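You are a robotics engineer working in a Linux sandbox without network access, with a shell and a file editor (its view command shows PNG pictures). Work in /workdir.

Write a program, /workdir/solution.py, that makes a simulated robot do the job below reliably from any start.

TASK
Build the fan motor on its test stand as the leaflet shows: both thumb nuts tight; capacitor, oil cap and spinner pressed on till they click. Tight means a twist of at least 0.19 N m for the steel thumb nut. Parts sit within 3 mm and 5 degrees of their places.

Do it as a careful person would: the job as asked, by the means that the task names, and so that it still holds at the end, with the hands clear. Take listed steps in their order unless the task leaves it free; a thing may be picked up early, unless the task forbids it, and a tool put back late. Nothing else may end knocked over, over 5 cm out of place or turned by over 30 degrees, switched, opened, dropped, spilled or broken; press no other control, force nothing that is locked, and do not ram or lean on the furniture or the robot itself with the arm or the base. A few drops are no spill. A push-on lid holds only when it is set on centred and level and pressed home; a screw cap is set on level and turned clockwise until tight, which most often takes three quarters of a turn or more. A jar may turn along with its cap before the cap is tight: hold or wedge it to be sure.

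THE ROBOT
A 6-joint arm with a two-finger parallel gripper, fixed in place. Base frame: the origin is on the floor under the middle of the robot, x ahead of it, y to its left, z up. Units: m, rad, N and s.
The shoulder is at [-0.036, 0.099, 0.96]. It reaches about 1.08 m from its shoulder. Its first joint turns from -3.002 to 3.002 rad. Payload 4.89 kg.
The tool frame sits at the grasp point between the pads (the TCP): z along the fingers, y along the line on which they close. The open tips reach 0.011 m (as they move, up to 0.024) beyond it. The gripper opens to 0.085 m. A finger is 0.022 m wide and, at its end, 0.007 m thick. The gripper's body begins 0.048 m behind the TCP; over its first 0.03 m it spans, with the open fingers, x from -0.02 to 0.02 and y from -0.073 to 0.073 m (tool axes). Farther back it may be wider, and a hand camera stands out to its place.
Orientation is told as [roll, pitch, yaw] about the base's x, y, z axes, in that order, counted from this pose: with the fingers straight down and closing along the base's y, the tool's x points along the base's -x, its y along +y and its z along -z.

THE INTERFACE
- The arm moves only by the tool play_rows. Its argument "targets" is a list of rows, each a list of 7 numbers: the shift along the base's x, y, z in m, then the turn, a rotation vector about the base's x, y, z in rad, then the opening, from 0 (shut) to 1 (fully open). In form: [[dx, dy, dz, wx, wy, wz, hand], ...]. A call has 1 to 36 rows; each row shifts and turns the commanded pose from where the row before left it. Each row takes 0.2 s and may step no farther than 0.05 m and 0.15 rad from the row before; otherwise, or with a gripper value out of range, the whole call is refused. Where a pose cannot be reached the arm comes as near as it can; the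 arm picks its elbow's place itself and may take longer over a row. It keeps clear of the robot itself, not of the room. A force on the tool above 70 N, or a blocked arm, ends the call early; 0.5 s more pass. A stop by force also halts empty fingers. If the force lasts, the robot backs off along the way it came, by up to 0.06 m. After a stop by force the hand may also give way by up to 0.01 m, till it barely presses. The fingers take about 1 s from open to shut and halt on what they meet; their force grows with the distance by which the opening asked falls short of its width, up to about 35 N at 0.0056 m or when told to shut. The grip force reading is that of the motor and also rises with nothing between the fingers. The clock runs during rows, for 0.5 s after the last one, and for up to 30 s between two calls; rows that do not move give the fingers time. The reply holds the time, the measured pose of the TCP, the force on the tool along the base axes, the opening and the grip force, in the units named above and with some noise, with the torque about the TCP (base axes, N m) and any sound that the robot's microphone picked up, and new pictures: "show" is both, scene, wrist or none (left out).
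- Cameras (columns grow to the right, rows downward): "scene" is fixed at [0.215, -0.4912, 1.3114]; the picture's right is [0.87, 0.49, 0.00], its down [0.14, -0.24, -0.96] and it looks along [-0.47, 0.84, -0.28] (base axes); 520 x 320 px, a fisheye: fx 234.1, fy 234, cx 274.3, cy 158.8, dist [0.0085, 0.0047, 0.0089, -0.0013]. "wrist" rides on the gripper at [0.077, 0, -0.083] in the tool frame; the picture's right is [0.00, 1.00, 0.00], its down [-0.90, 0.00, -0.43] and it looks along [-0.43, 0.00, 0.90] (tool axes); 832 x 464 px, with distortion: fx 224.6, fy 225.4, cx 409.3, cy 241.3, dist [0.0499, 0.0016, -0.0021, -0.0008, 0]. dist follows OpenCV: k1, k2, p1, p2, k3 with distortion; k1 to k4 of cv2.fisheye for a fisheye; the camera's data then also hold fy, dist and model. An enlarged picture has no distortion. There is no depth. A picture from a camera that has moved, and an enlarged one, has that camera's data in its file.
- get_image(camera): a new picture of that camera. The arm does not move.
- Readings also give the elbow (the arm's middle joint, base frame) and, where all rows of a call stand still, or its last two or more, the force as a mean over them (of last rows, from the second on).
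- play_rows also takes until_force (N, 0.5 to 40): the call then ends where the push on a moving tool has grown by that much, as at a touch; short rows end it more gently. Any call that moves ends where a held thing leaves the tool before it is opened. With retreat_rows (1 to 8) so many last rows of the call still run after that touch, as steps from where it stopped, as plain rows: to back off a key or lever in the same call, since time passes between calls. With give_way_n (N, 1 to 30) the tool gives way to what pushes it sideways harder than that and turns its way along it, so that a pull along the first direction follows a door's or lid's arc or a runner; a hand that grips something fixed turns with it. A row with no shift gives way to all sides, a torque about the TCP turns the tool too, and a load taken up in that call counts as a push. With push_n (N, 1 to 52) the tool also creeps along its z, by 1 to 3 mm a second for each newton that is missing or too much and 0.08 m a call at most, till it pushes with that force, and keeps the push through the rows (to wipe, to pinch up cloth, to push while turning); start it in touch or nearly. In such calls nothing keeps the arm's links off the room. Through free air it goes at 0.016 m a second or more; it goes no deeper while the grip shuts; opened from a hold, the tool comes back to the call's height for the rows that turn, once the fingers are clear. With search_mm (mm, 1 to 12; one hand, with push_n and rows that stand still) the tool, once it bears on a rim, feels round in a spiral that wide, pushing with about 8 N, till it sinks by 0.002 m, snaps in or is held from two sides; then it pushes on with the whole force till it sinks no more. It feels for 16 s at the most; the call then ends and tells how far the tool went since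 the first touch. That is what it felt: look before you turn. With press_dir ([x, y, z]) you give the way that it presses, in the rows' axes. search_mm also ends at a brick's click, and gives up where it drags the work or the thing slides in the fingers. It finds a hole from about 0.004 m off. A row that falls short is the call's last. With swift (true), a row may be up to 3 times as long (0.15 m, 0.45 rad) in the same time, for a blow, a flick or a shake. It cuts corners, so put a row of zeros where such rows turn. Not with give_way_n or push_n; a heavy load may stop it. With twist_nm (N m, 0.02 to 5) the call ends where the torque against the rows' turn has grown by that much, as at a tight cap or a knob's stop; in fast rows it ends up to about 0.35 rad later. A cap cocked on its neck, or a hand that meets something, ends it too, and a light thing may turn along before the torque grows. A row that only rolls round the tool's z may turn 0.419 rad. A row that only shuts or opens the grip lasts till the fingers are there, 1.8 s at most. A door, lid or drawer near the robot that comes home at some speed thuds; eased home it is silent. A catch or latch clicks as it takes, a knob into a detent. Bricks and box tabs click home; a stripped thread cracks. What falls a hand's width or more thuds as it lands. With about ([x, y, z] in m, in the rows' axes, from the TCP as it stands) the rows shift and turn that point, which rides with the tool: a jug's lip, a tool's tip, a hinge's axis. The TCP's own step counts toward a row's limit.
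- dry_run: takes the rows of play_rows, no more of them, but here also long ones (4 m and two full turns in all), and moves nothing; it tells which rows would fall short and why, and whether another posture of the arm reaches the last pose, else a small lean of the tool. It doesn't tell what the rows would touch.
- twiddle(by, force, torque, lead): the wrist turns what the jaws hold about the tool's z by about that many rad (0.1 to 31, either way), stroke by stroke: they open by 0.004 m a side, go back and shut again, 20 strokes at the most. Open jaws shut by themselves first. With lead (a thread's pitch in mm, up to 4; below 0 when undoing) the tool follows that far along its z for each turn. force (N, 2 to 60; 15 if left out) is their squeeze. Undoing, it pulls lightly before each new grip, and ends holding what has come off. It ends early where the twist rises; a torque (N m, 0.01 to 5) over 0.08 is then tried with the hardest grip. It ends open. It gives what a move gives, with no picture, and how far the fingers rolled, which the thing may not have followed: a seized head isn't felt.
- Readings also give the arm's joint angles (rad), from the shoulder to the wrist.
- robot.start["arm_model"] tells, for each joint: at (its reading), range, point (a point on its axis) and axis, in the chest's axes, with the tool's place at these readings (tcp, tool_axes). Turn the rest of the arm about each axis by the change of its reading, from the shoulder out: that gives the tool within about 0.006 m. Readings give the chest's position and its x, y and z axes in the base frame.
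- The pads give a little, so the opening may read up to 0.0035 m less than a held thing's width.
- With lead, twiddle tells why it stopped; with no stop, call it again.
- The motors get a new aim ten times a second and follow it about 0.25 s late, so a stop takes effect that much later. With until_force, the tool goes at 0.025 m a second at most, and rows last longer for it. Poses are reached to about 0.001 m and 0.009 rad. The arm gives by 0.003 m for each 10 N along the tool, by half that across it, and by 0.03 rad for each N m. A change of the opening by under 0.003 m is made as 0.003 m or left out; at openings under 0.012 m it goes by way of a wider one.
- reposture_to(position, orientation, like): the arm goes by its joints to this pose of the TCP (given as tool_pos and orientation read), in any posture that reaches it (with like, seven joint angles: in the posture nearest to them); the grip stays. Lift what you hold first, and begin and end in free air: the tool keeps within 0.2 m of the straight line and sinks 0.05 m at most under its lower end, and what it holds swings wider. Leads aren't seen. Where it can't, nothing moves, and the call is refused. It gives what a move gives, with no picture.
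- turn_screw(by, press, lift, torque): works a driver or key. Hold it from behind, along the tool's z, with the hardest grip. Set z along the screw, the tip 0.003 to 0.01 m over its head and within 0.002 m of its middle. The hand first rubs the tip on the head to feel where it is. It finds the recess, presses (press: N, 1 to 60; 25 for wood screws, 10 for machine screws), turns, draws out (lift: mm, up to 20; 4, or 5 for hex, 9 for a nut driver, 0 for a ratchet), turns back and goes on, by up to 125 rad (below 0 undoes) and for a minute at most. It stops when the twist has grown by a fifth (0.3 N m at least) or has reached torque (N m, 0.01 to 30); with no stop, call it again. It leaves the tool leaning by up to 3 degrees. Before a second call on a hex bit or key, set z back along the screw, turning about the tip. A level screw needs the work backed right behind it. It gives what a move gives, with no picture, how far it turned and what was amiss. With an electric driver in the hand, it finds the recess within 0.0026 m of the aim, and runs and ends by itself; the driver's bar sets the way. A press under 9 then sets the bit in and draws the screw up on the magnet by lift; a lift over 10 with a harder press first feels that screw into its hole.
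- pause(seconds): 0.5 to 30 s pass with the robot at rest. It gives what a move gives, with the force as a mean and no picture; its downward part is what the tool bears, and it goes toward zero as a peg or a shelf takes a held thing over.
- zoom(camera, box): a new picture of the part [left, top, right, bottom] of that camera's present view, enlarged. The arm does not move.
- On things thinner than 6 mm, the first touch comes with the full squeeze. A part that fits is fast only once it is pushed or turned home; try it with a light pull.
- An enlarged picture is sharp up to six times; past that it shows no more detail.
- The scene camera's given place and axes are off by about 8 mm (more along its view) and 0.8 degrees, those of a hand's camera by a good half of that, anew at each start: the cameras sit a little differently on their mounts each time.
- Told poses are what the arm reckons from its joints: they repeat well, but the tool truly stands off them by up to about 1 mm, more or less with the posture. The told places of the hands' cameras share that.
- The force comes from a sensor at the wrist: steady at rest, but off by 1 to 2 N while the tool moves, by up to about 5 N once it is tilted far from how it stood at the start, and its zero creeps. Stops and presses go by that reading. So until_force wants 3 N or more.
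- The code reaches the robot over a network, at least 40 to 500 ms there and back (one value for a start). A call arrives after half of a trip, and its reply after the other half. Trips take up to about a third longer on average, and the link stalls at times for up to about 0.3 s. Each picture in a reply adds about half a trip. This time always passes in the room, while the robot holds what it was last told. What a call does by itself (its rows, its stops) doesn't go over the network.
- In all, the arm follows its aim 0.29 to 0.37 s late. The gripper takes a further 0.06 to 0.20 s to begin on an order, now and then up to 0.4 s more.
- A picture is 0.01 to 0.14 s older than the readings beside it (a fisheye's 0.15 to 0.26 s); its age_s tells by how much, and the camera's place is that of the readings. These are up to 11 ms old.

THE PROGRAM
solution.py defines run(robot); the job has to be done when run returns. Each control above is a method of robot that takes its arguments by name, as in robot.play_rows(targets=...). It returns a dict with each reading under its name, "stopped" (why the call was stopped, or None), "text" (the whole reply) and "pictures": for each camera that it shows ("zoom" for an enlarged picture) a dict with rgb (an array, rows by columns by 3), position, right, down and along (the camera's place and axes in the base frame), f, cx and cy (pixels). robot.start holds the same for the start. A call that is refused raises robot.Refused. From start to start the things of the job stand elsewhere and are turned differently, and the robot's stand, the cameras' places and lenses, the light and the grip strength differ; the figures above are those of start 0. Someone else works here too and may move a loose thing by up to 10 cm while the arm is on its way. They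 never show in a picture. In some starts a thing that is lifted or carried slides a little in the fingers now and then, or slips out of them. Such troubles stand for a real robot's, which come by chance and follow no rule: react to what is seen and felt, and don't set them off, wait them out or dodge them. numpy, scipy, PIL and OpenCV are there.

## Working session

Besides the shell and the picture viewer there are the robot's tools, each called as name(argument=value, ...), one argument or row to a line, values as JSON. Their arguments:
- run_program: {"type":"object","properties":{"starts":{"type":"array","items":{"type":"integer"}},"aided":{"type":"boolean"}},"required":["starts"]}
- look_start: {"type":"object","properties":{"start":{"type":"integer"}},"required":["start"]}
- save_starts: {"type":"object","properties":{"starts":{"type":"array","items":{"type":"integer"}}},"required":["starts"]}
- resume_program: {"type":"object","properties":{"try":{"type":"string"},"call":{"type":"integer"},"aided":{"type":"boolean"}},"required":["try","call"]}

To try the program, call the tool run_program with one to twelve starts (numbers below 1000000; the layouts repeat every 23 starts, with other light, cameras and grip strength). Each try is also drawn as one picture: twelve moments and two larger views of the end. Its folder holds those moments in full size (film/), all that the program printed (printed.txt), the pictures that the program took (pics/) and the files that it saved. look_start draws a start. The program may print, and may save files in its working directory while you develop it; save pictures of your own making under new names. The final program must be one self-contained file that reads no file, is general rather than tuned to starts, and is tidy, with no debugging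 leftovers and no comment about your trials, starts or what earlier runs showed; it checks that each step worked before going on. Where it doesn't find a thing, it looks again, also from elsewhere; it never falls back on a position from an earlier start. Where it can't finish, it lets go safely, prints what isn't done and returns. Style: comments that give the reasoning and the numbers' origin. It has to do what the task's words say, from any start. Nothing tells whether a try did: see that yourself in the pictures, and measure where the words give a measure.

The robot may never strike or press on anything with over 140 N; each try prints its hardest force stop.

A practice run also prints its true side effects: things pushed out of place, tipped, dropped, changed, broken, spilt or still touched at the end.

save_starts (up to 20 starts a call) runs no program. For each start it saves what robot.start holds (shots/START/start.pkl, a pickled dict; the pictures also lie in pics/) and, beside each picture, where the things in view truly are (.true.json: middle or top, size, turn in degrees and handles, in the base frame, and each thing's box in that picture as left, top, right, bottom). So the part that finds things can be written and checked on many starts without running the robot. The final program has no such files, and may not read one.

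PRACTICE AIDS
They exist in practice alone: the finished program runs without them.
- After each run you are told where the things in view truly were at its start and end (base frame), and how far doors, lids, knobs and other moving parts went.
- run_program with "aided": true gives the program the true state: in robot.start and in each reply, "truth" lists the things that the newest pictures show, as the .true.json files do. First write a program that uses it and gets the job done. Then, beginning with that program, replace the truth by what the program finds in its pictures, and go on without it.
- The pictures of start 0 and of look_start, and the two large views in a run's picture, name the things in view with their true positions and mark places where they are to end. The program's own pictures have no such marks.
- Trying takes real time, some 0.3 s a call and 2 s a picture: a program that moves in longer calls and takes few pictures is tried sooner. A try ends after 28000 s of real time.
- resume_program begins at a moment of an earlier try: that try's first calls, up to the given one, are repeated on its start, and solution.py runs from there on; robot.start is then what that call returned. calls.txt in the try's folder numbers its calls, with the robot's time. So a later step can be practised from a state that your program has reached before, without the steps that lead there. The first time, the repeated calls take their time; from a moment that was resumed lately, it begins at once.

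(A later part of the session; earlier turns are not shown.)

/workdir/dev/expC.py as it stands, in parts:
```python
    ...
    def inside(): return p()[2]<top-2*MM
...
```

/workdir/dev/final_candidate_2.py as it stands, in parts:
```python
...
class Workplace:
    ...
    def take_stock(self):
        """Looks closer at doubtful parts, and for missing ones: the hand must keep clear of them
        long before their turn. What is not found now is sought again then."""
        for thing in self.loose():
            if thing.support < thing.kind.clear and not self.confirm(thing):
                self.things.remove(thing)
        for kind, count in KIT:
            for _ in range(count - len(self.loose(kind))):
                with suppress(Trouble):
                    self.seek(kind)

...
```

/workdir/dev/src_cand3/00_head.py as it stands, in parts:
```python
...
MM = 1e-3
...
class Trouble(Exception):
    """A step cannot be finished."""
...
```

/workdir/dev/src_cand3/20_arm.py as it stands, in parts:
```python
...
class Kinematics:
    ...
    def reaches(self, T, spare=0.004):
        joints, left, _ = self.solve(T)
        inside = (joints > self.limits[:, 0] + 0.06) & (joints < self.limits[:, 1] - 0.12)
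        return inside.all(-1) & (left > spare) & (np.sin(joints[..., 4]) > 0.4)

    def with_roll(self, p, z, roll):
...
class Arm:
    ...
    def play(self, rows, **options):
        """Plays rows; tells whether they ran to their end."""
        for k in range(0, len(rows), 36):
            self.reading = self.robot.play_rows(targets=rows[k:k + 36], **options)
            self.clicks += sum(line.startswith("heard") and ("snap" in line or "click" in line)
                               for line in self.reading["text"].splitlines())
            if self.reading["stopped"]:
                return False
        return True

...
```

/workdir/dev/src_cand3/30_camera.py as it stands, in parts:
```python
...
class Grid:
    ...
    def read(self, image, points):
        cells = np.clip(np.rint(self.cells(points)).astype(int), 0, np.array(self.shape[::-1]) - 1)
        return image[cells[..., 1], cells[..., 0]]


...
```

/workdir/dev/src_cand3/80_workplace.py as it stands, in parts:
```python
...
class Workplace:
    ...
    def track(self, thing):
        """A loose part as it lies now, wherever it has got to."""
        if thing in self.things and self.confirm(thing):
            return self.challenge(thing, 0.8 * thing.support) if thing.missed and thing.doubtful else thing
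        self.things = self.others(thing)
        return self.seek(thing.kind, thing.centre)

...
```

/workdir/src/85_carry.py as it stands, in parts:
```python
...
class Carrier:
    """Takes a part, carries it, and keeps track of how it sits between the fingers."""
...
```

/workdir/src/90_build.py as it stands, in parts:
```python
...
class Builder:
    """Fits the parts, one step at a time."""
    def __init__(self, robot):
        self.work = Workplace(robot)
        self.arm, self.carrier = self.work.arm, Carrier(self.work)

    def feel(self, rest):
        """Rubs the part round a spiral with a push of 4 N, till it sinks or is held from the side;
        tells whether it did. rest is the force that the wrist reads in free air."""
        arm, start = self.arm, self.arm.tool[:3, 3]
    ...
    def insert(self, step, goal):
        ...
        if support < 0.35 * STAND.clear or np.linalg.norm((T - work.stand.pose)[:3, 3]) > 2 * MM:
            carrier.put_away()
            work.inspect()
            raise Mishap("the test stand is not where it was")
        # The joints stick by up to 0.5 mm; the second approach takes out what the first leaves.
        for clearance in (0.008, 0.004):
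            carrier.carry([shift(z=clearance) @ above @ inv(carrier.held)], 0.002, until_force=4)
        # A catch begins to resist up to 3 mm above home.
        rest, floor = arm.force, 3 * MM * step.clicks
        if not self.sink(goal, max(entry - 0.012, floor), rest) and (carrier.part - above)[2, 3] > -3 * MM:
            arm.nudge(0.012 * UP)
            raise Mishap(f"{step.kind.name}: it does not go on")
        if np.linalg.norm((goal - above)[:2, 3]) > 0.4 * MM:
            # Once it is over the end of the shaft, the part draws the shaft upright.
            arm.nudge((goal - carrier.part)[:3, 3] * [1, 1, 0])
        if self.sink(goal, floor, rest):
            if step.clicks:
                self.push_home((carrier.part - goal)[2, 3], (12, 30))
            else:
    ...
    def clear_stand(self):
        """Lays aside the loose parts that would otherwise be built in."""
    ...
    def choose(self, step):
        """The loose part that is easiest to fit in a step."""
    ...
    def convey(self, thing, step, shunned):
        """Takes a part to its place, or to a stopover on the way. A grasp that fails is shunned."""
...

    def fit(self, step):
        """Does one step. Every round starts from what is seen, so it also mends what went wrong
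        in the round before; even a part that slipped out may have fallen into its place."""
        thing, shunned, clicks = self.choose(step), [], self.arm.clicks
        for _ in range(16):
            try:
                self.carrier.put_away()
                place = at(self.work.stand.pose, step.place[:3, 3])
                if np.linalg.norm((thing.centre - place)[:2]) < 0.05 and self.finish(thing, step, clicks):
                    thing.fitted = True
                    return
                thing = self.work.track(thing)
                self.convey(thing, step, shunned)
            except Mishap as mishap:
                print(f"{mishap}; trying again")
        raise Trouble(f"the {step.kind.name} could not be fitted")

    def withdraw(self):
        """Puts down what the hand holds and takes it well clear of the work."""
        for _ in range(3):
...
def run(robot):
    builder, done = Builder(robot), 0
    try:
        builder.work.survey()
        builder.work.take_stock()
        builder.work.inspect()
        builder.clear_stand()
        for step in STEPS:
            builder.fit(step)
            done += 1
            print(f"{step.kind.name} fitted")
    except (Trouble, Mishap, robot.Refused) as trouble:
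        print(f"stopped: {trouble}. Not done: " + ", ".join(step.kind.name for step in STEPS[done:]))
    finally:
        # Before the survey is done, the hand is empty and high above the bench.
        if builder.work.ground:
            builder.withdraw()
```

```bash
cd /workdir; cat src/60_room*
```

```text
# --------------------------------------------------------- room for the hand

class Hand:
    """The hand in the tool frame, with its fingers anywhere between two openings (mm).

    Sizes of fingers and palm are those of the robot's description; links, camera and the
    housings behind them were measured in pictures of the hand.
    """

    def __init__(self, narrow, wide):
        def pair(depth, inner, outer, low, high):
            outline = octagon(depth, outer - inner)
            return [(outline + (0, side * (inner + outer) / 2), low, high) for side in (-1, 1)]

        front, back = tip_reach(np.array([narrow, wide]) * MM) / MM
        inner, outer = narrow / 2, wide / 2
        self.fingers = Shape(blocks=pair(22, inner, outer + 7.5, back - 9, front)
                             + pair(22, inner, outer + 14, back - 38, back - 9))
        self.body = Shape([(0, 0, 38, -200, -92)], pair(40, inner + 2, outer + 33, -48, back - 38) + [
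            (octagon(40, 132 + wide / 4), -92, -48), (octagon(25, 28) + (-42.5, 0), -119, -83),
            (octagon(64, 28) + (68, 0), -115, -83)])
        corners = [[*corner, front * MM] for block in self.fingers.blocks[:2] for corner in block[0]]
        # Lots of points, each with the step in Terrain.MARGINS that it starts at. The few
        # corners of the tips come first, since they rule out most poses.
        self.lots = [(np.array(corners), 0), (self.fingers.cover(4 * MM), 0), (self.body.cover(10 * MM), 2)]


hand_of = lru_cache(maxsize=None)(Hand)
ANY_HAND = Hand(0, FULL_OPENING / MM)


class Ground:
    """The bench without the kit: its height with what stands on it, and where it is bare."""

    def __init__(self, kin, search, middle):
        self.level, views = search.bench, search.views
        self.grid = grid = Grid(middle - 0.62, middle + 0.62, 1.5 * MM)

        def agreed(mask_of, least_width):
            masks = [np.uint8(mask_of(view, search.paint[view])) for view in views]
            cells = np.uint8(search.share(masks, self.level, grid) > 0.5)
            cells = cv2.morphologyEx(cells, cv2.MORPH_CLOSE, disc(4))
            return cv2.morphologyEx(cells, cv2.MORPH_OPEN, disc(least_width / 2 / grid.cell))

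        # The leaflet and the old fan's housing are brighter in all colours than wood is in red.
        # So is glare on the boards and the fan, but their heights are known.
        gains = np.exp([0, search.cast[0], search.cast.sum()], dtype=np.float32)    # undo the cast
        bright = np.median([np.median(view.rgb[..., 0]) for view in views]) / gains
        known = np.vstack([thing.skin for thing in search.known if thing.kind in (STAND, FAN, *BOARDS)])
        tall = agreed(lambda v, paint: search.backdrop[v] & (v.rgb > bright).all(2)
                      & ~(paint["teal"] | silhouette(v, known, 1 * MM)), 0.012)
        boxes = agreed(lambda v, paint: search.backdrop[v] & paint["red"], 0.03)
        self.bare = agreed(lambda v, paint: paint["wood"], 0.02)
        # Seen from the robot, tall things hide all behind their foot. Behind it they are taken
        # to rise like the leaflet, which leans back by 20 degrees and is 0.26 m high.
        polar = dict(center=tuple(grid.cells(kin.base)), maxRadius=1000)
        tall, bare = (cv2.warpPolar(mask, (1000, 3600), flags=cv2.WARP_FILL_OUTLIERS, **polar)
                      for mask in (tall, self.bare))
        behind = np.maximum.accumulate(tall & (np.cumsum(bare, 1, np.int16) > 60), 1)
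        # The leaflet's dark drawings leave gaps of up to 6 degrees.
        behind = np.cumsum(cv2.morphologyEx(behind, cv2.MORPH_CLOSE, np.ones((61, 1))), 1, np.int16)
        behind = cv2.warpPolar(behind, grid.shape[::-1], flags=cv2.WARP_INVERSE_MAP | cv2.WARP_FILL_OUTLIERS, **polar)
        rise = np.minimum(behind * grid.cell / np.tan(20 * DEG), 0.28)
        self.top = np.float32(self.level + np.maximum(rise, 0.06 * boxes))


class Terrain:
    """The height of everything on the bench, cell by cell. All counts as solid down to the
    bench, so from a pose that has room the way straight up is free as well."""

    MARGINS = np.array([1.5, 3, 4.5, 7.5, 10.5, 15]) * MM    # sideways
    HEADROOM = np.array([0.4, 1.5, 2, 2.5, 4, 6]) * MM       # and upward, with each of them
    JOINT = 0.058                                            # radius of the wrist's housings

    def __init__(self, kin, ground, things):
        self.kin, self.ground, self.grid, self.top = kin, ground, ground.grid, ground.top.copy()
        for thing in things:
            skin = thing.skin
            np.maximum.at(self.top.ravel(), self.index(skin), skin[:, 2])
        self.top = cv2.morphologyEx(self.top, cv2.MORPH_CLOSE, np.ones((3, 3)))
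        self.limits = [(cv2.dilate(self.top, disc(round(margin / self.grid.cell))) + headroom).ravel()
                       for margin, headroom in zip(self.MARGINS, np.float32(self.HEADROOM))]
        span = 2 * int(self.JOINT / self.grid.cell) + 1
        self.joint_limit = cv2.dilate(self.top, np.ones((span, span))).ravel() + self.JOINT

    def index(self, points):
        rows, columns = self.grid.shape
        u, v = (np.clip((points[..., k] - self.grid.origin[k]) / self.grid.cell + 0.5, 0, size - 1)
                .astype(int) for k, size in enumerate((columns, rows)))
        return v * columns + u

    def room(self, poses, lots):
        """For each tool pose, how many of four growing margins hand and arm keep."""
        centre, wrist, beside, elbow = self.kin.solve(poses)[2]
        joints = np.stack([centre, wrist, (wrist + beside) / 2]
                          + [beside + k * (elbow - beside) for k in (0, 0.2, 0.4)], 1)
        room = 4 * (joints[..., 2] > self.joint_limit[self.index(joints)]).all(1)
        # This is the planner's inner loop: single precision, and straight into cell numbers.
        rows, columns = self.grid.shape
        to_cells = np.diag([1 / self.grid.cell] * 2 + [1, 1]) @ shift(*(self.grid.cell / 2 - self.grid.origin))
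        placing = np.float32(np.swapaxes(to_cells @ poses, 0, 1)[:3])
        for points, first in lots:
            alive, points = np.flatnonzero(room), np.float32(np.c_[points, np.ones(len(points))].T)
            for chunk in np.array_split(alive, len(alive) * points.shape[1] // 50000 + 1):
                u, v, z = placing[:, chunk] @ points
                cells = np.int32(v.clip(0, rows - 1)) * columns + np.int32(u.clip(0, columns - 1))
                for level in (3, 2, 1, 0):
                    hit = (z <= self.limits[first + level].take(cells)).any(1)
                    chunk, z, cells = chunk[hit], z[hit], cells[hit]
                    room[chunk] = np.minimum(room[chunk], level)
        return room

    def rate(self, poses, lots, rise, budget=np.inf):
        """The cost of tool poses: infinite where they collide, where the arm cannot also reach so
        far above them, or beyond a budget. One unit is a slight drawback, five a grave one."""
        flat = poses.reshape(-1, 4, 4)
        budget = np.broadcast_to(budget, poses.shape[:-2]).ravel()
        lean = angle(flat[:, :3, 2], -UP)
        cost = np.where(lean < 72 * DEG, 1.5 * (lean / (45 * DEG)) ** 3, np.inf)
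        fit = np.flatnonzero(cost < budget)
        raised = shift(z=rise) @ flat[fit]
        joints, left, _ = self.kin.solve(raised)
        cost[fit] += np.where(self.kin.reaches(flat[fit]) & self.kin.reaches(raised),
                              0.2 * abs(joints[:, 5]) + 2 * np.maximum(1 - left / 0.025, 0), np.inf)
        fit = cost < budget
        cost[fit] += np.array([np.inf, 4, 1.5, 0.5, 0])[self.room(flat[fit], lots)]
        return np.where(fit, cost, np.inf).reshape(poses.shape[:-2])

    def free_spots(self, radius, count=4):
        """Bare places in easy reach where a part may be put down, with their costs."""
        flat = self.ground.bare & (self.top < self.ground.level + 3 * MM)
        free = cv2.distanceTransform(flat, cv2.DIST_L2, 5)[::6, ::6].ravel() * self.grid.cell
        spots = self.grid.points(np.argwhere(np.ones_like(flat[::6, ::6]))[:, ::-1] * 6, self.ground.level)
        reach = np.linalg.norm((spots - self.kin.base)[:, :2], axis=1)
        cost = np.where(free > radius + 0.02, 25 * np.maximum(0.11 - free, 0) + 8 * abs(reach - 0.72), np.inf)
        chosen = []
        while len(chosen) < count and cost.min() < 4:
            chosen.append((spots[cost.argmin()], cost.min()))
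            cost[np.linalg.norm(spots - chosen[-1][0], axis=1) < 0.08] = np.inf
        return chosen


# -------------------------------------------------------------------- grasps

GAP = 3.5    # mm between an open pad and the part


class Grip:
    """A way to pinch a part, in mm: across its y between two heights, where it is so wide and
    flat for such a length; or, endwise, across its z on faces of that width.

    x: how far off the part's axis that is. give: how far a soft part is squashed.
    cost: as in Terrain.rate.
    """

    def __init__(self, kind, width, low, high, length=0, x=0, give=0, endwise=False, cost=0):
        self.kind, self.length, self.endwise, self.cost = kind, length, endwise, cost
        self.face = 0.7 * np.array([width, width]) if endwise else np.array([length, high - low])
        self.frame = pose(turn([np.pi / 2 * endwise, 0, 0]), np.array([x, 0, (low + high) / 2]) * MM)
        width = high - low if endwise else width
        self.span = (width - give, width + 2 * GAP)
        self.width, self.opening = width * MM, (width + 2 * GAP) * MM
        # Only when told to shut do the fingers press with their whole force.
        self.shut = (width - give) * MM if give else 0.0

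    @property
    def hand(self):
        return hand_of(*self.span)

    def squash(self, opening):
        """How the part is deformed between the pads, which sink into a soft one by 0.5 mm."""
        narrowed = min((opening + 0.5 * MM) / self.width, 1) if self.shut else 1
        return self.frame @ np.diag([1, narrowed, 1, 1]) @ inv(self.frame)

    @cached_property
    def grasps(self):
        """Tool poses in the part's frame and their costs, best first."""
        pitches = np.array([0, 6, 12, 18, 25, 32, 40, 48, 55, 62, 68, 75, 90, 105, 120, 135, 150, 165])
        pitches = np.r_[pitches, -pitches[1:], 180] if self.kind.folds or not self.endwise else [0, 180]
        pitch, aside, depth = (v.ravel() for v in np.meshgrid(
            np.multiply(pitches, DEG), np.arange(-12, 13, 3.0), np.arange(-15, 22, 1.0)))
        axes = turn(np.outer(np.pi - pitch, [0, 1, 0]))
        tips = aside[:, None] * axes[..., 0] + depth[:, None] * axes[..., 2]
        # Where the face meets the pad, which is 22 wide and 37 long.
        across, up = (9j, 13j) if self.face[0] else (1j, 41j)
        face = np.mgrid[-0.5:0.5:across, 0:1, -0.5:0.5:up].reshape(3, -1).T * np.insert(self.face, 1, 0)
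        x, z = (axes[..., k] @ face.T - reach[:, None] for k, reach in ((0, aside), (2, depth)))
        met = (abs(x) < 11) & (z < 0) & (z > -37)
        overlap = np.where(met, face[:, 2], -99).max(1) - np.where(met, face[:, 2], 99).min(1)
        off = abs(np.sum(x * met, 1)) / np.maximum(met.sum(1), 1)
        cost = (self.cost + 0.4 * (min(self.face[1], 13) - np.minimum(overlap, 13))
                + np.interp(off, [0, 7.5, 10], [0, 0.9, 4]) + 0.8 * abs(pitch) * (not self.endwise)
                + 0.03 * (abs(aside) + abs(depth - self.face[1] / 2)))
        if self.shut:
            # Pads that barely overlap a soft part may ride up over its edge.
            cost += 7 * np.maximum(5.2 - overlap, 0)
        good = (overlap >= 3.2) & (off < 10) & (z.max(1) > -self.face[1] - 6) & (z.min(1) < -3)
        grasps, turns = pose(axes[good], tips[good] * MM) @ shift(z=-tip_reach(self.width)), np.eye(4)[None]
        if self.endwise:
            # The hand may come round the other way,
            turns = pose(turn([[0, 0, 0], [np.pi, 0, 0]]))
        elif self.kind.folds and not self.length:
            # and from any side to a round hub, but to a post only from its free sides.
            turns = spin(np.array([90, 270] if self.frame[0, 3] else range(0, 360 // self.kind.folds, 45)) * DEG)
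        grasps = (self.frame @ turns[:, None] @ grasps).reshape(-1, 4, 4)
        # What hangs behind the fingers cannot be seen by the hand camera.
        hidden = np.maximum(-at(inv(grasps), self.kind.shape.middle)[:, 0] - 8 * MM, 0)
        cost = np.tile(cost[good], len(turns)) + 80 * hidden
        order = np.argsort(cost)
        return grasps[order], cost[order]

    def fits(self, grasp):
        """Whether the hand meets the part with the pads' faces only."""
        hand, skin = hand_of(self.width / MM + 1, self.span[1]), apply(inv(grasp), self.kind.shape.sparse)
        return not (hand.fingers.contains(skin, 0.3 * MM).any() or hand.body.contains(skin, 2 * MM).any())


NUT_GRIP = Grip(NUT, 25, 8, 19)
GRIPS = (
    Grip(CAPACITOR, 26, 1, 39), Grip(CAPACITOR, 26, 0, 40, endwise=True),
    Grip(MOUNT, 18, 0, 14, give=4.5), Grip(MOUNT, 18, 0, 14, give=4, endwise=True),
    Grip(REAR, 36, 0, 6, length=88), Grip(REAR, 24, 6, 12, cost=2), Grip(REAR, 24, 0, 12, endwise=True, cost=3),
    Grip(REAR, 14, 6, 24, x=STUDS[1], cost=5),
    Grip(BEARING, 15.6, 0, 14), Grip(BEARING, 15.6, 0, 14, endwise=True),
    Grip(FELT, 28, 0, 7, give=4),
    Grip(STATOR, 58, 7, 25, length=56), Grip(STATOR, 55, 0.5, 31.5, endwise=True, cost=3),
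    Grip(ROTOR, 5.4, 81, 120), Grip(ROTOR, 7.6, 43, 81), Grip(ROTOR, 37.2, 19, 43),
    Grip(SPACER, 14.2, 0, 11), Grip(SPACER, 14.2, 0, 11, endwise=True),
    Grip(FRONT, 36, 15, 21, length=88), Grip(FRONT, 24, 21, 27, cost=2),
    Grip(FRONT, 24, 15, 27, endwise=True, cost=3), Grip(FRONT, 14, 0, 15, x=STUDS[1], cost=5),
    NUT_GRIP, Grip(NUT, 14, 0, 19, endwise=True),
    Grip(CAP, 34.3, 0, 17), Grip(FAN, 30, 0, 28), Grip(SPINNER, 22, 0, 11.5))

Move = namedtuple("Move", "cost price grip start pick goal place")


def likenesses(kind, flips=False):
    """The moves that leave a part looking the same."""
    turns = spin(np.linspace(0, 2 * np.pi, kind.folds or 24, endpoint=False))
    if flips and kind.reversible:
        return np.vstack([turns, turns @ pose(turn([np.pi, 0, 0]), kind.shape.height * UP)])
    return turns


def way_out(tool):
    """The steepest way up that runs along the pads, so that open fingers leave a part untouched."""
    closing = tool[..., :3, 1]
    return unit(UP - closing * closing[..., 2:])


def best_move(terrain, thing, goals, rise, shunned=()):
    """The best way to take a thing to one of some (poses, cost) goals in one grasp, or None.

    The arm must reach so far above the goal, too. Picks like the shunned ones are avoided.
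    """
    def rate(poses, grip, rise, budget):
        slant = abs(poses[..., 2, 1])
        cost = terrain.rate(poses, grip.hand.lots, rise, budget - 6 * slant) + 6 * slant
        askew = np.isfinite(cost) & (slant > 0.1)
        backed = pose(p=0.02 * way_out(poses[askew])) @ poses[askew]
        cost[askew] += np.where(terrain.room(backed, grip.hand.lots) > 0, 0, np.inf)
        return cost

    starts = thing.pose @ likenesses(thing.kind, flips=True)
    ends = np.vstack([poses for poses, _ in goals])
    prices = np.concatenate([[price] * len(poses) for poses, price in goals])[:, None]
    best = None
    for grip in (grip for grip in GRIPS if grip.kind is thing.kind):
        # One of the first grasps mostly does, so they are tried in growing lots.
        for grasps, cost in zip(*(np.split(v, 4 * np.arange(3, int(len(v) ** 0.5 / 2)) ** 2) for v in grip.grasps)):
            # Gains of less than a fifth of a unit are not worth the search.
            budget = (best.cost - 0.2 if best else np.inf) - cost
            if budget[0] < prices.min():
                break
            picks = starts[:, None] @ grasps
            taking = rate(picks, grip, 0.035, budget - prices.min())
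            for tried in shunned:
                taking += 3 * (np.linalg.norm(picks[..., :3, :3] - tried[:3, :3], axis=(2, 3)) < 0.6)
            usable = np.flatnonzero(np.isfinite(taking).any(0))
            usable = usable[[grip.fits(grasp) for grasp in grasps[usable]]]
            giving = prices + rate(ends[:, None] @ grasps[usable], grip, rise,
                                   budget[usable] - taking[:, usable].min(0) - prices)
            total = cost[usable] + taking[:, usable].min(0) + giving.min(0)
            if total.min(initial=np.inf) < (best.cost if best else np.inf):
                n = total.argmin()
                i, j, k = taking[:, usable[n]].argmin(), giving[:, n].argmin(), usable[n]
                best = Move(total[n], prices[j, 0], grip, starts[i], picks[i, k], ends[j], ends[j] @ grasps[k])
    return best


def stopovers(terrain, thing):
    """Poses in which a part may be put down to be taken anew, with their costs."""
    kind, goals = thing.kind, []
    yaws = spin(np.arange(0, 360, 15) * DEG)
    tilts = [] if kind is ROTOR else [(0, 0, 0)]
    if kind.folds:
        # A plate that has tumbled is let go with an edge on the bench, and tips onto its foot.
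        # From upside down it may have to rest on its side first, or the red one on edge and posts.
        tilts += [(roll, pitch, price) for roll, pitch, price in (
            (18, 0, 1.5), (45, 0, 3), (0, 25, 3), (0, 50, 5), (95, 0, 9), *[(145, 0, 10)] * (kind is REAR))
            if (roll + pitch + 30) * DEG < thing.tilt]
    elif kind.shape.height < 21 * MM:
        # A squat part topples beyond some 45 degrees, so from 25 it settles on its foot.
        tilts.append((0, 25, 1.5))
    for spot, cost in terrain.free_spots(kind.shape.radius):
        attitudes = [(yaws @ pose(turn(np.array([roll, pitch, 0]) * side * DEG)), price)
                     for roll, pitch, price in tilts for side in (1, -1)[:1 + (price > 0)]]
        for aside in () if thing.relaid or kind.folds and thing.tilt > 160 * DEG else (-45, 0, 45):
            # Failing that it may lie with its top toward the robot, where a leaning hand comes from.
            facing = terrain.kin.azimuth(spot) + np.pi + aside * DEG
            lying = (spin(facing - np.arctan2(*thing.pose[1::-1, 2])) @ thing.pose if kind.folds
                     else pose(frame(heading(facing), UP)))
            attitudes.append((lying @ likenesses(kind), (16 if kind.folds else 6) + abs(aside) / 45))
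        if np.linalg.norm((thing.centre - spot)[:2]) > 0.1:
            # As a last resort it is only brought out into the open, as it lies.
            attitudes.append((yaws @ thing.pose, 30))
        for poses, price in attitudes:
            foot = at(poses, kind.shape.middle)
            foot[:, 2] = apply(poses[0], kind.shape.sparse)[:, 2].min()
            goals.append((pose(p=spot - foot) @ poses, cost + price))
    return goals


def plan(terrain, thing, goals, rise, shunned=()):
    """The next move toward some goals, and whether it gets there; else it is a stopover."""
    direct = best_move(terrain, thing, goals, rise, shunned)
    # A part whose tilt cannot be seen well is first stood on the bench, which sets it upright.
    sure = thing.kind.vague < 5 * DEG or angle(thing.pose[:3, 2], UP) < 1 * DEG
    if direct and direct.cost < 9 and sure:
        return direct, True
    stop = best_move(terrain, thing, stopovers(terrain, thing), 0.03, shunned)
    if stop and direct and sure:
        onward = best_move(terrain, Thing(thing.kind, stop.goal), goals, rise)
        if not onward or stop.cost - stop.price + onward.cost > direct.cost:
            stop = None
    return (stop, False) if stop else (direct, True)
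```

```bash
cd /workdir; cat src/00_head* src/70_steps*; cat src/50_parts*; ls runs/048*; cat runs/048*/*1065*/printed.txt 2>/dev/null || true; ls runs | tail -30
```

```text
"""Builds the fan motor on its test stand, in the order of the leaflet.

The hand camera is calibrated on the marks of the bench top. Each part is found by its colour
and measured by fitting the edges of its shape. A height map of all that was found tells which
grasps and ways are free. Parts are threaded on by touch, and each is looked at in its place
before the next is taken; nuts are checked by their twist, and catches by their click.
"""
from collections import namedtuple
from contextlib import suppress
from functools import cached_property, lru_cache

import cv2
import numpy as np
from scipy.spatial.transform import Rotation

MM = 1e-3
DEG = np.pi / 180
UP = np.array([0.0, 0.0, 1.0])


class Trouble(Exception):
    """A step cannot be finished."""


class Mishap(Exception):
    """An attempt at a step went wrong; another may do."""


# ---------------------------------------------------------------- the leaflet

class Step:
    """A part and its place on the stand, in mm.

    z: the height of its foot when it is home. entry: the same when it first meets stud, shaft
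    or seat. guide: the kind of part that centres it at home. slides: it may be let go this far
    above home, where the hand would meet something, and slides the rest. turns: the last
    stretch, which it is screwed down.
    """

    def __init__(self, kind, z, entry, x=0, y=0, on_shaft=False, guide=None, slides=0, clicks=False, turns=0):
        self.kind, self.on_shaft, self.guide, self.clicks = kind, on_shaft, guide, clicks
        self.place = shift(x * MM, y * MM, z * MM)
        self.rise, self.slides, self.turns = (entry - z) * MM, slides * MM, turns * MM

    def goals(self, stand):
        """Where the part may be let go, with the costs."""
        above = np.linspace(0, self.slides, int(np.ceil(self.slides / (4 * MM))) + 1)
        return [(stand @ self.place @ shift(z=self.turns + z) @ likenesses(self.kind), (z > 0) + 60 * z)
                for z in above]


ROTOR_STEP = Step(ROTOR, 29.5, 57.5, guide=FELT)
STEPS = (
    Step(CAPACITOR, 13.5, 23.5, *SOCKET, clicks=True),
    *(Step(MOUNT, 13.5, 104, x, slides=16) for x in STUDS),
    Step(REAR, 27.5, 104),
    Step(BEARING, 33.2, 39.5, guide=REAR),
    Step(FELT, 39.5, 47.2, guide=BEARING, slides=2.5),
    Step(STATOR, 45, 97),
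    ROTOR_STEP,
    Step(SPACER, 72.5, 150, on_shaft=True, slides=12),
    Step(FRONT, 69.5, 135, on_shaft=True),
    *(Step(NUT, 91, 104, x, turns=5.3) for x in STUDS),
    Step(BEARING, 91, 150, on_shaft=True, guide=FRONT),
    Step(FELT, 97, 150, on_shaft=True, guide=BEARING, slides=2.5),
    Step(CAP, 90.3, 150, on_shaft=True, guide=FELT, clicks=True),
    Step(FAN, 111.2, 150, on_shaft=True, guide=ROTOR),
    Step(SPINNER, 141, 150, on_shaft=True, guide=ROTOR, clicks=True))


# ----------------------------------------------------------------- the parts
# Sizes in mm, measured on the parts themselves. Each part's origin is the middle of its foot
# as it sits in the motor, and brackets and stator have their holes on the x axis.

STUDS = (-36, 36)
SOCKET = (64, -40)


class Kind:
    """A kind of part.

    colour, patch: it shows a patch of this colour and radius (mm) around its core.
    clear: the share of its edges that shows at least when it is in plain view.
    folds: it looks the same after a turn about z by 2 pi / folds (0: by any turn).
    reversible: it may go in either way up. fixed: it stands flat on the bench.
    vague: by how many degrees the pictures may mislead about its tilt.
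    """

    def __init__(self, name, shape, colour, patch, clear, folds=0, reversible=False, fixed=False,
                 core=None, vague=2.5):
        self.name, self.shape, self.colour = name, shape, colour
        self.patch, self.clear, self.vague = patch * MM, clear, vague * DEG
        self.folds, self.reversible, self.fixed = folds, reversible, fixed
        self.core = shape.middle if core is None else core * MM * UP
        # Ranges of tilt, in lots; the likelier lots are searched first.
        if fixed:
            lots = [[(0, 0)]]
        elif folds:
            lots = [[(0, 20)], [(20, 60)], [(60, 100)]] + [[(100, 180)]] * (not reversible)
        else:
            lots = [[(0, 0), (0, 180)]]
        self.tilts = [np.array(lot) * DEG for lot in lots]

    def turns(self, least, most):
        """Rotations that cover all tilts between two angles, finely enough for a scan."""
        fine = np.clip(6 * MM / self.shape.radius, 4 * DEG, 15 * DEG)
        step = 1.8 * fine if self.folds else fine
        most = min(most, 90 * DEG) if self.reversible else most
        axes = [np.cos(tilt) * UP + np.sin(tilt) * heading(azimuth)
                for tilt in np.linspace(least, most, int(np.ceil((most - least) / step)) + 1)
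                for azimuth in np.linspace(0, 2 * np.pi, int(2 * np.pi * np.sin(tilt) / step) + 1, False)]
        tilts = swing(UP, np.array(axes) + [1e-6, 0, 0])
        yaws = np.arange(0, 2 * np.pi / self.folds, fine) if self.folds else np.zeros(1)
        return (tilts[:, None] @ spin(yaws)[:, :3, :3]).reshape(-1, 3, 3)


def ring(radius, height, bore):
    return Shape([(0, 0, radius, 0, height)], lines=[circle(bore, 0), circle(bore, height)])


def bracket(plate, posts):
    """A plate 6 thick with a bearing seat on top and a post round each hole."""
    seat = plate + 12
    return Shape([(x, 0, 7, *posts) for x in STUDS] + [(0, 0, 12, plate + 6, seat)],
                 [(octagon(88, 36), plate, plate + 6)],
                 lines=[circle(3.45, z, x) for x in STUDS for z in (0, max(posts[1], plate + 6))]
                 + [circle(8.05, seat), circle(4.7, plate)])


def blade(quarter):
    edge = np.array([(13, 5.6, 5.3), (30, 20.4, 5.7), (47, 34.4, 6.8), (59, 37.2, 7.3),
                     (69.3, 27.6, 4.7), (74.2, 15, 2.5)])
    rim = np.vstack([edge[:1], edge * [1, -1, -1], [(76, 0, 0)], edge[::-1]]) + 10.5 * UP
    return apply(spin(quarter * np.pi / 2), rim)


STAND = Kind("test stand", Shape(
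    [(x, 0, 2.9, 13, 103.5) for x in STUDS] + [(*SOCKET, 16.5, 13, 23.8)],
    [(octagon(169.6, 120), 0, 13)], lines=[circle(13.2, 23.8) + [*SOCKET, 0]]),
    "slate", 60, 0.58, folds=1, fixed=True, core=4)
# The two boards that the parts are laid out on, with their pegs, rails, posts and block.
BOARDS = (
    Kind("stator board", Shape(
        [(x, -100, 2.5, 9, 17) for x in (-90, -30, 30, 90)] + [(x, -35, 7, 9, 15) for x in (-90, -30)],
        [(octagon(240, 249.6), 0, 9)] + [(octagon(8, 50) + (x, -35), 9, 16) for x in (38, 82)]),
        "pine", 90, 0.4, folds=1, fixed=True, core=2),
    Kind("rotor board", Shape(
        [(-90, 0.5, 3, 9, 17), (40, 55.5, 2.7, 9, 19.5)],
        [(octagon(249.6, 269), 0, 9), (octagon(50, 50) + (-90, 76), 9, 30.5)],
        lines=[circle(6.5, 30.5) + (-90, 76, 0)]), "pine", 90, 0.4, folds=1, fixed=True, core=2))
CAPACITOR = Kind("capacitor", Shape(
    [(0, 0, 13, 0.6, 39.3)], lines=[circle(13, 21.6), circle(13, 32), circle(11.1, 39.9)]),
    "blue", 20, 0.62)
MOUNT = Kind("rubber mount", ring(9, 14, 3.4), "grey", 9, 0.7, reversible=True)
REAR = Kind("red bracket", bracket(0, (6, 24)), "red", 30, 0.65, folds=2, core=8)
BEARING = Kind("bearing", ring(7.8, 14, 4.1), "bronze", 8, 0.7, reversible=True)
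FELT = Kind("felt ring", ring(14, 7, 8.1), "white", 14, 0.8, reversible=True)
STATOR = Kind("stator", Shape(
    [(0, 0, 27.7, 0.5, 7), (0, 0, 27.7, 25, 31.5)], [(octagon(86, 58, 15), 7, 25)],
    lines=[circle(3.45, z, x) for x in STUDS for z in (7, 25)] + [circle(21.3, z) for z in (0.5, 31.5)]),
    "copper", 34, 0.55, folds=2, reversible=True, core=20)
ROTOR = Kind("rotor", Shape(
    [(0, 0, 3.6, 0, 19), (0, 0, 18.6, 19, 43), (0, 0, 3.8, 43, 81), (0, 0, 2.7, 81, 120)]),
    "grey", 22, 0.47, core=33)
SPACER = Kind("spacer", ring(7.1, 11, 4.2), "yellow", 8, 0.7, reversible=True)
FRONT = Kind("silver bracket", bracket(15, (0, 15)), "grey", 30, 0.62, folds=2, core=16)
NUT = Kind("thumb nut", Shape(
    [(0, 0, 7, 0, 8), (0, 0, 12.5, 8, 19)], lines=[circle(3.2, 0), circle(3.2, 19)]),
    "grey", 12, 0.68, core=13)
CAP = Kind("oil cap", Shape(
    [(0, 0, 17.15, 0, 17)], lines=[circle(4.8, 17), circle(14.5, 0)]), "grey", 17, 0.75)
FAN = Kind("fan blade", Shape(
    [(0, 0, 15, 0, 28)], lines=[circle(3, 0), circle(3, 28)], sheets=[blade(k) for k in range(4)]),
    "teal", 65, 0.62, folds=4, core=5)
SPINNER = Kind("spinner", Shape(
    [(0, 0, 11, 0, 11.5)], dome=(11, 11.5, 20.3), lines=[circle(3, 0)]), "white", 11, 0.62,
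    vague=22)

# The kit in the order of search: bold and plain things first, so that they cannot be taken for others.
KIT = ((FAN, 1), (REAR, 1), (CAPACITOR, 1), (SPACER, 1), (FELT, 2), (STATOR, 1), (FRONT, 1),
       (CAP, 1), (ROTOR, 1), (NUT, 2), (MOUNT, 2), (SPINNER, 1), (BEARING, 2))


runs/048_start1060:
calls.txt
film
film.png
pics
printed.txt
solution.py

runs/048_start1061:
calls.txt
film
film.png
pics
printed.txt
solution.py

runs/048_start1062:
calls.txt
film
film.png
pics
printed.txt
solution.py

runs/048_start1063:
calls.txt
film
film.png
pics
printed.txt
solution.py

runs/048_start1064:
calls.txt
film
film.png
pics
printed.txt
solution.py

runs/048_start1065:
calls.txt
film
film.png
pics
printed.txt
solution.py

runs/048_start1066:
calls.txt
film
film.png
pics
printed.txt
solution.py

runs/048_start1067:
calls.txt
film
film.png
pics
printed.txt
solution.py

runs/048_start1068:
calls.txt
film
film.png
pics
printed.txt
solution.py

runs/048_start1069:
calls.txt
film
film.png
pics
printed.txt
solution.py

runs/048_start1070:
calls.txt
film
film.png
pics
printed.txt
solution.py

runs/048_start1071:
calls.txt
film
film.png
pics
printed.txt
solution.py
047_start1058
047_start1059
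048_start1060
048_start1061
048_start1062
048_start1063
048_start1064
048_start1065
048_start1066
048_start1067
048_start1068
048_start1069
048_start1070
048_start1071
049_start1066
050_start1066
051_start1060
051_start1061
051_start1062
051_start1063
051_start1065
051_start1066
052_start1066
053_start100
053_start123
053_start146
053_start31
053_start54
053_start77
053_start8
```

```bash
cd /workdir; cat runs/048_start1066/printed.txt | head -30; grep -rhoi "stopped[^.]\{0,110\}" runs/*/printed.txt | sed 's/[0-9.]\+/N/g' | sort | uniq -c | sort -rn | head -20; grep -rh "stop" runs/*/trace.txt 2>/dev/null | sed 's/-\?[0-9.]\+/N/g' | cut -c1-160 | sort | uniq -c | sort -rn | head -20; cat dev/wrap.py | head -70
```

```text
capacitor: it slipped out of the fingers; trying again
capacitor fitted
rubber mount fitted
rubber mount: it slipped out of the fingers; trying again
rubber mount fitted
red bracket fitted
bearing: it slipped out of the fingers; trying again
the bearing is not where it was; trying again
bearing fitted
felt ring fitted
stator fitted
rotor fitted
spacer fitted
silver bracket fitted
the thumb nut bears a twist of 0.27 N m
the thumb nut bears a twist of 0.35 N m
thumb nut fitted
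thumb nut: it slipped out of the fingers; trying again
the thumb nut bears a twist of 0.42 N m
the thumb nut bears a twist of 0.41 N m
thumb nut fitted
the arm stopped on its way: stopped in row 1: the force on the tool passed its limit at 317 N (the readings are from after the stop); the commanded pose is now the measured one; trying again
the arm stopped on its way: stopped in row 2: the force on the tool passed its limit at 96 N (the readings are from after the stop); the commanded pose is now the measured one; trying again
the arm stopped on its way: stopped in row 2: the arm was blocked (forearm on something outside); the commanded pose is now the measured one; trying again
stopped: the test stand cannot be made out. Not done: bearing, felt ring, oil cap, fan blade, spinner
     23 stopped in row N: the force on the tool changed by as much as was asked; the commanded pose now lies on the row's lin
     11 stopped in row N: it sank and bears again, or is held from two sides; the commanded pose is now the measured one']
      8 stopped in row N: the force on the tool changed by as much as was asked; the commanded pose now lies on the row's li
      5 stopped: the twist at the wrist rose to the torque asked for'] [-N
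      5 stopped in row N']
      4 stopped in row N: it sank and bears again, or is held from two sides; the c']
      3 stopped in row N: the force on the tool changed by as much as was asked; th']
      3 stopped in row N: the force on the tool changed by as much as was asked; t']
      2 stopped: the twist at the wrist rose to the torque asked for [([N
      2 stopped: the silver bracket could not be fitted
      2 stopped: the rubber mount cannot be gripped where it lies
      2 stopped: no bearing was found
      2 stopped in row N: the force on the tool passed its limit at N N (the readings are from after the stop); the command
      1 stopped: the twist at the wrist rose to the torque asked for']
      1 stopped: the thumb nut does not take the twist asked for
      1 stopped: the test stand was not recognised
      1 stopped: the test stand was not found
      1 stopped: the test stand cannot be made out
      1 stopped: the silver bracket cannot be gripped where it lies
      1 stopped: the red bracket could not be fitted
     24     #N tN until=N [N  N N] F [N  N  N] TzN wN stopped in row N: the force on the tool changed by as much as was aske
     24     #N tN until=N [ N  N N] F [N N N] TzN wN stopped in row N: the force on the tool changed by as much as was aske
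     21     #N tN until=N [N  N N] F [N N N] TzN wN stopped in row N: the force on the tool changed by as much as was aske
     17     #N tN until=N [ N  N N] F [N  N  N] TzN wN stopped in row N: the force on the tool changed by as much as was aske
     16     #N tN until=N [N N N] F [ N N  N] TzN wN stopped in row N: the force on the tool changed by as much as was aske
     15     #N tN until=N [N N N] F [N N N] TzN wN stopped in row N: the force on the tool changed by as much as was aske
     15     #N tN until=N [N N N] F [N N  N] TzN wN stopped in row N: the force on the tool changed by as much as was aske
     15     #N tN until=N [N  N N] F [N N  N] TzN wN stopped in row N: the force on the tool changed by as much as was aske
     14     #N tN until=N [ N  N N] F [N N  N] TzN wN stopped in row N: the force on the tool changed by as much as was aske
     12     #N tN until=N [N N N] F [ N  N N] TzN wN stopped in row N: the force on the tool changed by as much as was aske
     12     #N tN until=N [N  N N] F [N N N] TzN wN stopped in row N: the force on the tool changed by as much as was ask
     11     #N tN until=N [N N N] F [N  N  N] TzN wN stopped in row N: the force on the tool changed by as much as was aske
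     11     #N tN until=N [N  N N] F [N  N  N] TzN wN stopped in row N: the force on the tool changed by as much as was ask
     10     #N tN until=N [N  N N] F [ N N  N] TzN wN stopped in row N: the force on the tool changed by as much as was aske
     10     #N tN until=N [N  N  N] F [N N N] TzN wN stopped in row N: the force on the tool changed by as much as was ask
      9     #N tN until=N [N N N] F [ N N N] TzN wN stopped in row N: the force on the tool changed by as much as was aske
      9     #N tN until=N [N  N N] F [ N N N] TzN wN stopped in row N: the force on the tool changed by as much as was ask
      9     #N tN until=N [N  N N] F [ N N  N] TzN wN stopped in row N: the force on the tool changed by as much as was ask
      9     #N tN until=N [N  N N] F [ N  N N] TzN wN stopped in row N: the force on the tool changed by as much as was ask
      9     #N tN until=N [ N N  N] F [N N  N] TzN wN stopped in row N: the force on the tool changed by as much as was aske


# ---- dev tracing
import pickle as _pk, time as _tm, traceback as _tb, os as _os, resource as _rs
np.set_printoptions(precision=2, suppress=True, linewidth=220)
_LOG=[]; _T=open('trace.txt','w'); _B=[]; _N0=[0]; _TRUTH=[None]
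_NAMES={'test stand':'test stand','capacitor':'capacitor','rubber mount':'mount','red bracket':'red rear','bearing':'sleeve bearing','felt ring':'felt ring','stator':'wound stator','rotor':'cage rotor','spacer':'spacer','silver bracket':'silver front','thumb nut':'thumb nut','oil cap':'oil cap','fan blade':'fan blade','spinner':'spinner'}
def _say(*a): print(*a,file=_T,flush=True)
def _n(): return len(_LOG)+_N0[0]
class _Rec:
    def __init__(s,r): s._r=r; s.start=r.start; s.Refused=r.Refused
    def __getattr__(s,name):
        def call(**kw):
            r=getattr(s._r,name)(**kw); c=dict(r)
            if c.get('pictures'): c['pictures']={k:{a:b for a,b in p.items() if a!='rgb'} for k,p in c['pictures'].items()}
            _LOG.append((name,kw,c)); o={k[:5]:round(v,2) for k,v in kw.items() if k not in('targets','box','camera','press_dir')}
            if name=='zoom': _TRUTH[0]=r.get('truth')
            else:
                ex=[l[:60] for l in r['text'].split('\n') if l.startswith(('heard','the tool went'))]
                if o.get('until') in (3.5,12,30,40) or 'push_' in o or 'twist' in o or r['stopped'] or ex:
                    b=_B[0]; b.arm.reading,keep=r,b.arm.reading; P=b.arm.tool; b.arm.reading=keep
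                    if b.work.stand: P=inv(b.work.stand.pose)@P@(b.carrier.held if b.carrier.held is not None else shift(z=.0244))
                    _say('    #%d t%.0f'%(_n(),r['clock']),*['%s=%g'%kv for kv in o.items()],P[:3,3]/MM,'F',np.array(r['force']),'Tz%.2f w%.1f'%(r['wrist_torque'][2],r['width']/MM),*ex,(r['stopped'] or '')[:70])
            return r
        return call
def _pz(T,S=None):
    if S is not None: T=inv(S)@T
    return '%s tilt%.1f yaw%.1f'%(T[:3,3]/MM,angle(T[:3,2],UP)/DEG,np.arctan2(T[1,0],T[0,0])/DEG)
def _tr(kind,T):
    c=[t for t in _TRUTH[0] or [] if _NAMES[kind.name] in t['name']]
    if not c: return ''
    m=at(T,kind.shape.middle); t=min(c,key=lambda t:np.linalg.norm(t['centre']-m))
    return '| true d%s tilt %s (est %.0f)'%(np.round((t['centre']-m)/MM,1),t.get('tilt'),angle(T[:3,2],UP)/DEG)
def _hook(cls,name,after):
    f=getattr(cls,name)
    def g(s,*a,**k):
        t=_tm.process_time(); pre=getattr(s,'held',None); pre=None if pre is None else pre.copy(); n=len(_FE)
        try: r=f(s,*a,**k)
        except Exception as e: _say('  #%d %s raised %r'%(_n(),name,e)); raise
        _say('  #%d %s %s cpu%.0f'%(_n(),name,after(s,a,r,pre,_FE[n:]),_tm.process_time()-t)); return r
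    setattr(cls,name,g)
_FE=[]; _fe=fit_edges; _ST=[]; _st=stillness
def fit_edges(*a,**k):
    r=_fe(*a,**k); _FE.append(r[1]); return r
def stillness(*a):
    r=_st(*a); _ST.append(r); return r
_hook(Workplace,'survey',lambda s,a,r,p,f:'bench %.4f cast %s\n'%(s.bench,s.cast)+'\n'.join('     %s s%.2f %s'%(t.kind.name,t.support,_pz(t.pose)) for t in s.things))
_hook(Workplace,'confirm',lambda s,a,r,p,f:'%s %s s%.2f %s %s'%(a[0].kind.name,r,a[0].support,_pz(a[0].pose),_tr(a[0].kind,a[0].pose)))
_hook(Workplace,'seek',lambda s,a,r,p,f:a[0].name)
_hook(Workplace,'challenge',lambda s,a,r,p,f:'%s replaced=%s s%.2f'%(r.kind.name,r is not a[0],r.support))
_hook(Workplace,'fit_stand',lambda s,a,r,p,f:'v%d s%.2f %s'%(len(a[0]),r[1],_pz(r[0],s.stand.pose)))
_hook(Workplace,'fit_rotor',lambda s,a,r,p,f:'tip %s s%.2f %s'%(at(inv(s.stand.pose)@r.pose,.12*UP)/MM,r.support,_tr(ROTOR,r.pose)))
_hook(Carrier,'take',lambda s,a,r,p,f:'c%.1f w%.1f/%.1f ff%.0f phi%.0f pick%.0f place%.0f goal %s last look s%.2f'%(a[1].cost,a[1].grip.width/MM,s.arm.width/MM,s.arm.reading['finger_force'],angle(s.held[:3,2],-UP)/DEG,angle(a[1].pick[:3,2],-UP)/DEG,angle(a[1].place[:3,2],-UP)/DEG,_pz(a[1].goal,s.work.stand.pose),f[0]))
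_hook(Carrier,'see_hold',lambda s,a,r,p,f:'%s still%s s%s moved %s %s %s'%(r,'%.2f'%_ST.pop() if _ST else '-','%.2f/%.2f'%(f[0],max(f)) if f else '-',(at(s.held,s.thing.kind.shape.middle)-at(p,s.thing.kind.shape.middle))/MM,rotvec(s.held[:3,:3]@p[:3,:3].T)/DEG,_tr(s.thing.kind,s.part)))
_HOLDS=[]; _sh=Carrier.see_hold
def _sh2(s):
    pre=s.held.copy(); first=s.sight is None; r=_sh(s)
    _HOLDS.append(dict(call=_n(),first=first,pre=pre,post=s.held.copy(),grip=GRIPS.index(s.move.grip),start=s.move.start,ok=r)); _pk.dump(_HOLDS,open('holds.pkl','wb')); return r
Carrier.see_hold=_sh2
_hook(Carrier,'set_down',lambda s,a,r,p,f:_pz(s.thing.pose))
_hook(Builder,'seat',lambda s,a,r,p,f:'%s %s s%.2f %s %s'%(a[0].kind.name,None if r is None else '%.1f'%(r/MM),a[0].support,_pz(a[0].pose,s.work.stand.pose),_tr(a[0].kind,a[0].pose)))
_hook(Builder,'stroke',lambda s,a,r,p,f:'%d deg, lean %.0f'%(7.5*len(r)-7.5,angle(r[0][:3,2],-UP)/DEG))
_hook(Builder,'insert',lambda s,a,r,p,f:'')
_LD=[]; _ld=Arm.load
def _ld2(s,p): r=_ld(s,p); _LD.append(r); return r
Arm.load=_ld2
def _tw():
    t=' '.join('%d'%round(100*(a-b)[1,2]) for a,b in zip(_LD[::2],_LD[1::2])); _LD.clear(); return t
_hook(Builder,'screw',lambda s,a,r,p,f:'%s twists %s'%(r,_tw()))
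_hook(Builder,'press',lambda s,a,r,p,f:'')
```

```bash
cd /workdir; cat runs/048_start1065/printed.txt; grep -n "class Thing" -A32 src/55_find.py; tail -3 runs/048_start1066/calls.txt | cut -c1-300
```

```text
capacitor fitted
rubber mount fitted
rubber mount fitted
red bracket fitted
bearing fitted
felt ring: it does not go on; trying again
felt ring: it does not go on; trying again
stopped: the felt ring could not be fitted. Not done: felt ring, stator, rotor, spacer, silver bracket, thumb nut, thumb nut, bearing, felt ring, oil cap, fan blade, spinner
107:class Thing:
108-    """A part, a board or the stand, where it is."""
109-
110-    def __init__(self, kind, T, support=1.0):
111-        self.kind, self.pose, self.support = kind, T, support
112-        self.fitted = False
113-        self.relaid = False    # its last move brought it no nearer to upright
114-        self.missed = False    # the fingers went for it and did not get it
115-
116-    @property
117-    def doubtful(self):
118-        """Drawings, shadows and other things' edges can feign up to this much of a part."""
119-        return self.support < 0.87 * self.kind.clear
120-
121-    @property
122-    def tilt(self):
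123-        tilt = angle(self.pose[:3, 2], UP)
124-        return min(tilt, np.pi - tilt) if self.kind.reversible else tilt
125-
126-    @property
127-    def centre(self):
128-        return at(self.pose, self.kind.core)
129-
130-    @property
131-    def skin(self):
132-        return apply(self.pose, self.kind.shape.skin)
133-
134-
135-def screens(point, radius, things):
136-    """The things that may hide something of this radius at this point."""
137-    return [(t.kind.shape, t.pose) for t in things if t.kind not in BOARDS and np.linalg.norm(
138-        at(t.pose, t.kind.shape.middle) - point) < t.kind.shape.radius + radius + 0.02]
139-
1113 2116.8 s zoom
1114 2121.9 s play_rows
1115 2123.1 s play_rows
```

```bash
cd /workdir; grep -rlE "blocked|passed its limit" runs/*/trace.txt runs/*/printed.txt | head -20
python3 - <<'E'
import re
def sub(f,a,b):
    s=open(f).read(); assert s.count(a)==1,(f,a,s.count(a)); open(f,'w').write(s.replace(a,b))
sub('src/20_arm.py','''        return inside.all(-1) & (left > spare) & (np.sin(joints[..., 4]) > 0.4)
''','''        # With the fifth joint within 0.5 rad of its ends, open fingers come close to the forearm,
        # and the robot swerves to keep clear of itself. This leaves 0.1 rad to spare.
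        return inside.all(-1) & (left > spare) & (np.sin(joints[..., 4]) > np.sin(0.6))
''')
sub('src/20_arm.py','''            if self.reading["stopped"]:
                return False
''','''            why = self.reading["stopped"]
            if why and ("passed its limit" in why or "blocked" in why):
                # The map of the bench cannot be trusted then, and the same way would strike again.
                raise Trouble(f"the arm struck something ({why})")
            if why:
                return False
''')
sub('src/90_build.py','''        self.arm, self.carrier = self.work.arm, Carrier(self.work)

''','''        self.arm, self.carrier = self.work.arm, Carrier(self.work)
        self.done = []     # the steps so far, each with its part
        self.offers = 0    # how often the present part has been put to its place

''')
sub('src/90_build.py','''        rest, floor = arm.force, 3 * MM * step.clicks
''','''        rest, floor = arm.force, 3 * MM * step.clicks
        self.offers += 1
''')
sub('src/90_build.py','''    def fit(self, step):
        """Does one step. Every round starts from what is seen, so it also mends what went wrong
        in the round before; even a part that slipped out may have fallen into its place."""
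        thing, shunned, clicks = self.choose(step), [], self.arm.clicks
        for _ in range(16):
''','''    def go_back(self):
        """Bares the part that was fitted last and looks at it again; if need be, fits it anew."""
        self.clear_stand()
        step, thing = self.done.pop()
        print(f"looking at the {step.kind.name} again")
        thing.fitted = False
        self.fit(step, thing)

    def fit(self, step, thing):
        """Does one step. Every round starts from what is seen, so it also mends what went wrong
        in the round before; even a part that slipped out may have fallen into its place."""
        shunned, clicks, self.offers = [], self.arm.clicks, 0
        # A part that will not sit may have upset the one under it, unless either is fastened.
        on_loose = self.done and not (step.turns or self.done[-1][0].turns or self.done[-1][0].clicks)
        for _ in range(18):
''')
sub('src/90_build.py','''                    thing.fitted = True
                    return
                thing = self.work.track(thing)
                self.convey(thing, step, shunned)
''','''                    thing.fitted = True
                    self.done.append((step, thing))
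                    return
                thing = self.work.track(thing)
                if on_loose and self.offers >= 3:
                    self.go_back()
                    thing, self.offers = self.choose(step), 0
                else:
                    self.convey(thing, step, shunned)
''')
sub('src/90_build.py','''    builder, done = Builder(robot), 0
''','''    builder = Builder(robot)
''')
sub('src/90_build.py','''            builder.fit(step)
            done += 1
''','''            builder.fit(step, builder.choose(step))
''')
sub('src/90_build.py','''STEPS[done:]))''','''STEPS[len(builder.done):]))''')
sub('src/90_build.py','''            builder.withdraw()''','''            with suppress(Trouble):
                builder.withdraw()''')
E
awk 'length>120' src/*.py; sed -n 70,200p dev/wrap.py
```

```text
runs/046_start2111/trace.txt
runs/048_start1066/printed.txt
runs/049_start1066/printed.txt
runs/050_start1066/printed.txt
_hook(Builder,'press',lambda s,a,r,p,f:'')
_hook(Builder,'fit',lambda s,a,r,p,f:'DONE %s t%.0f mem%d'%(a[0].kind.name,s.arm.reading['clock'],_rs.getrusage(0).ru_maxrss/1e3))
_KINDS={k.name:k for k in (STAND,*BOARDS,*(k for k,_ in KIT))}
_fit=Builder.fit
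def _f(s,step):
    w=s.work; k=STEPS.index(step); _say('STEP %d %s at call %d'%(k,step.kind.name,_n()))
    if k==0 or not _os.path.exists('ground.pkl'):
        g=w.ground; _pk.dump((g.level,g.grid.__dict__,g.bare,g.top),open('ground.pkl','wb'))
    _pk.dump(dict(call=_n(),step=k,opening=s.arm.opening,things=[(t.kind.name,t.pose,t.support,t.fitted) for t in w.things],
        work={a:getattr(w,a) for a in('biases','mount_error','bench','cast')},lens=dict(w.lens,rgb=w.lens['rgb'].shape)),open('state%d.pkl'%k,'wb'))
    return _fit(s,step)
Builder.fit=_f
_init=Builder.__init__
def _i(s,r): _init(s,r); _B.append(s)
Builder.__init__=_i
def _restore(robot,d,k):
    st=_pk.load(open(f'{d}/state{k}.pkl','rb')); robot.start=dict(robot.start,pictures={'wrist':dict(st['lens'],rgb=np.zeros(st['lens']['rgb'],np.uint8))})
    b=Builder(robot); w=b.work; w.__dict__.update(st['work']); b.arm.opening=st['opening']; _N0[0]=st['call']
    for nm,T,su,fi in st['things']: t=Thing(_KINDS[nm],T,su); t.fitted=fi; w.things.append(t)
    w.stand=w.things[0]; g=w.ground=Ground.__new__(Ground); g.grid=Grid.__new__(Grid)
    g.level,g.grid.__dict__,g.bare,g.top=_pk.load(open(f'{d}/ground.pkl','rb'))
    return b
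_run=run
def run(robot):
    try:
        if robot.start['clock']>1:
            d,k,*last=min((l.split() for l in open('/workdir/dev/resume.txt')),key=lambda l:np.linalg.norm(np.float64(l[3:])-robot.start['tool_pos']))[:3]; b=_restore(_Rec(robot),'/workdir/runs/'+d,int(k))
            try:
                for step in STEPS[int(k):int(last[0])+1 if last else None]: b.fit(step)
            except (Trouble,Mishap) as e: print('stopped',e)
            b.withdraw()
        else: _run(_Rec(robot))
    except Exception: _say(_tb.format_exc()); raise
    finally: _pk.dump((dict(robot.start),_LOG),open('log.pkl','wb'))
```

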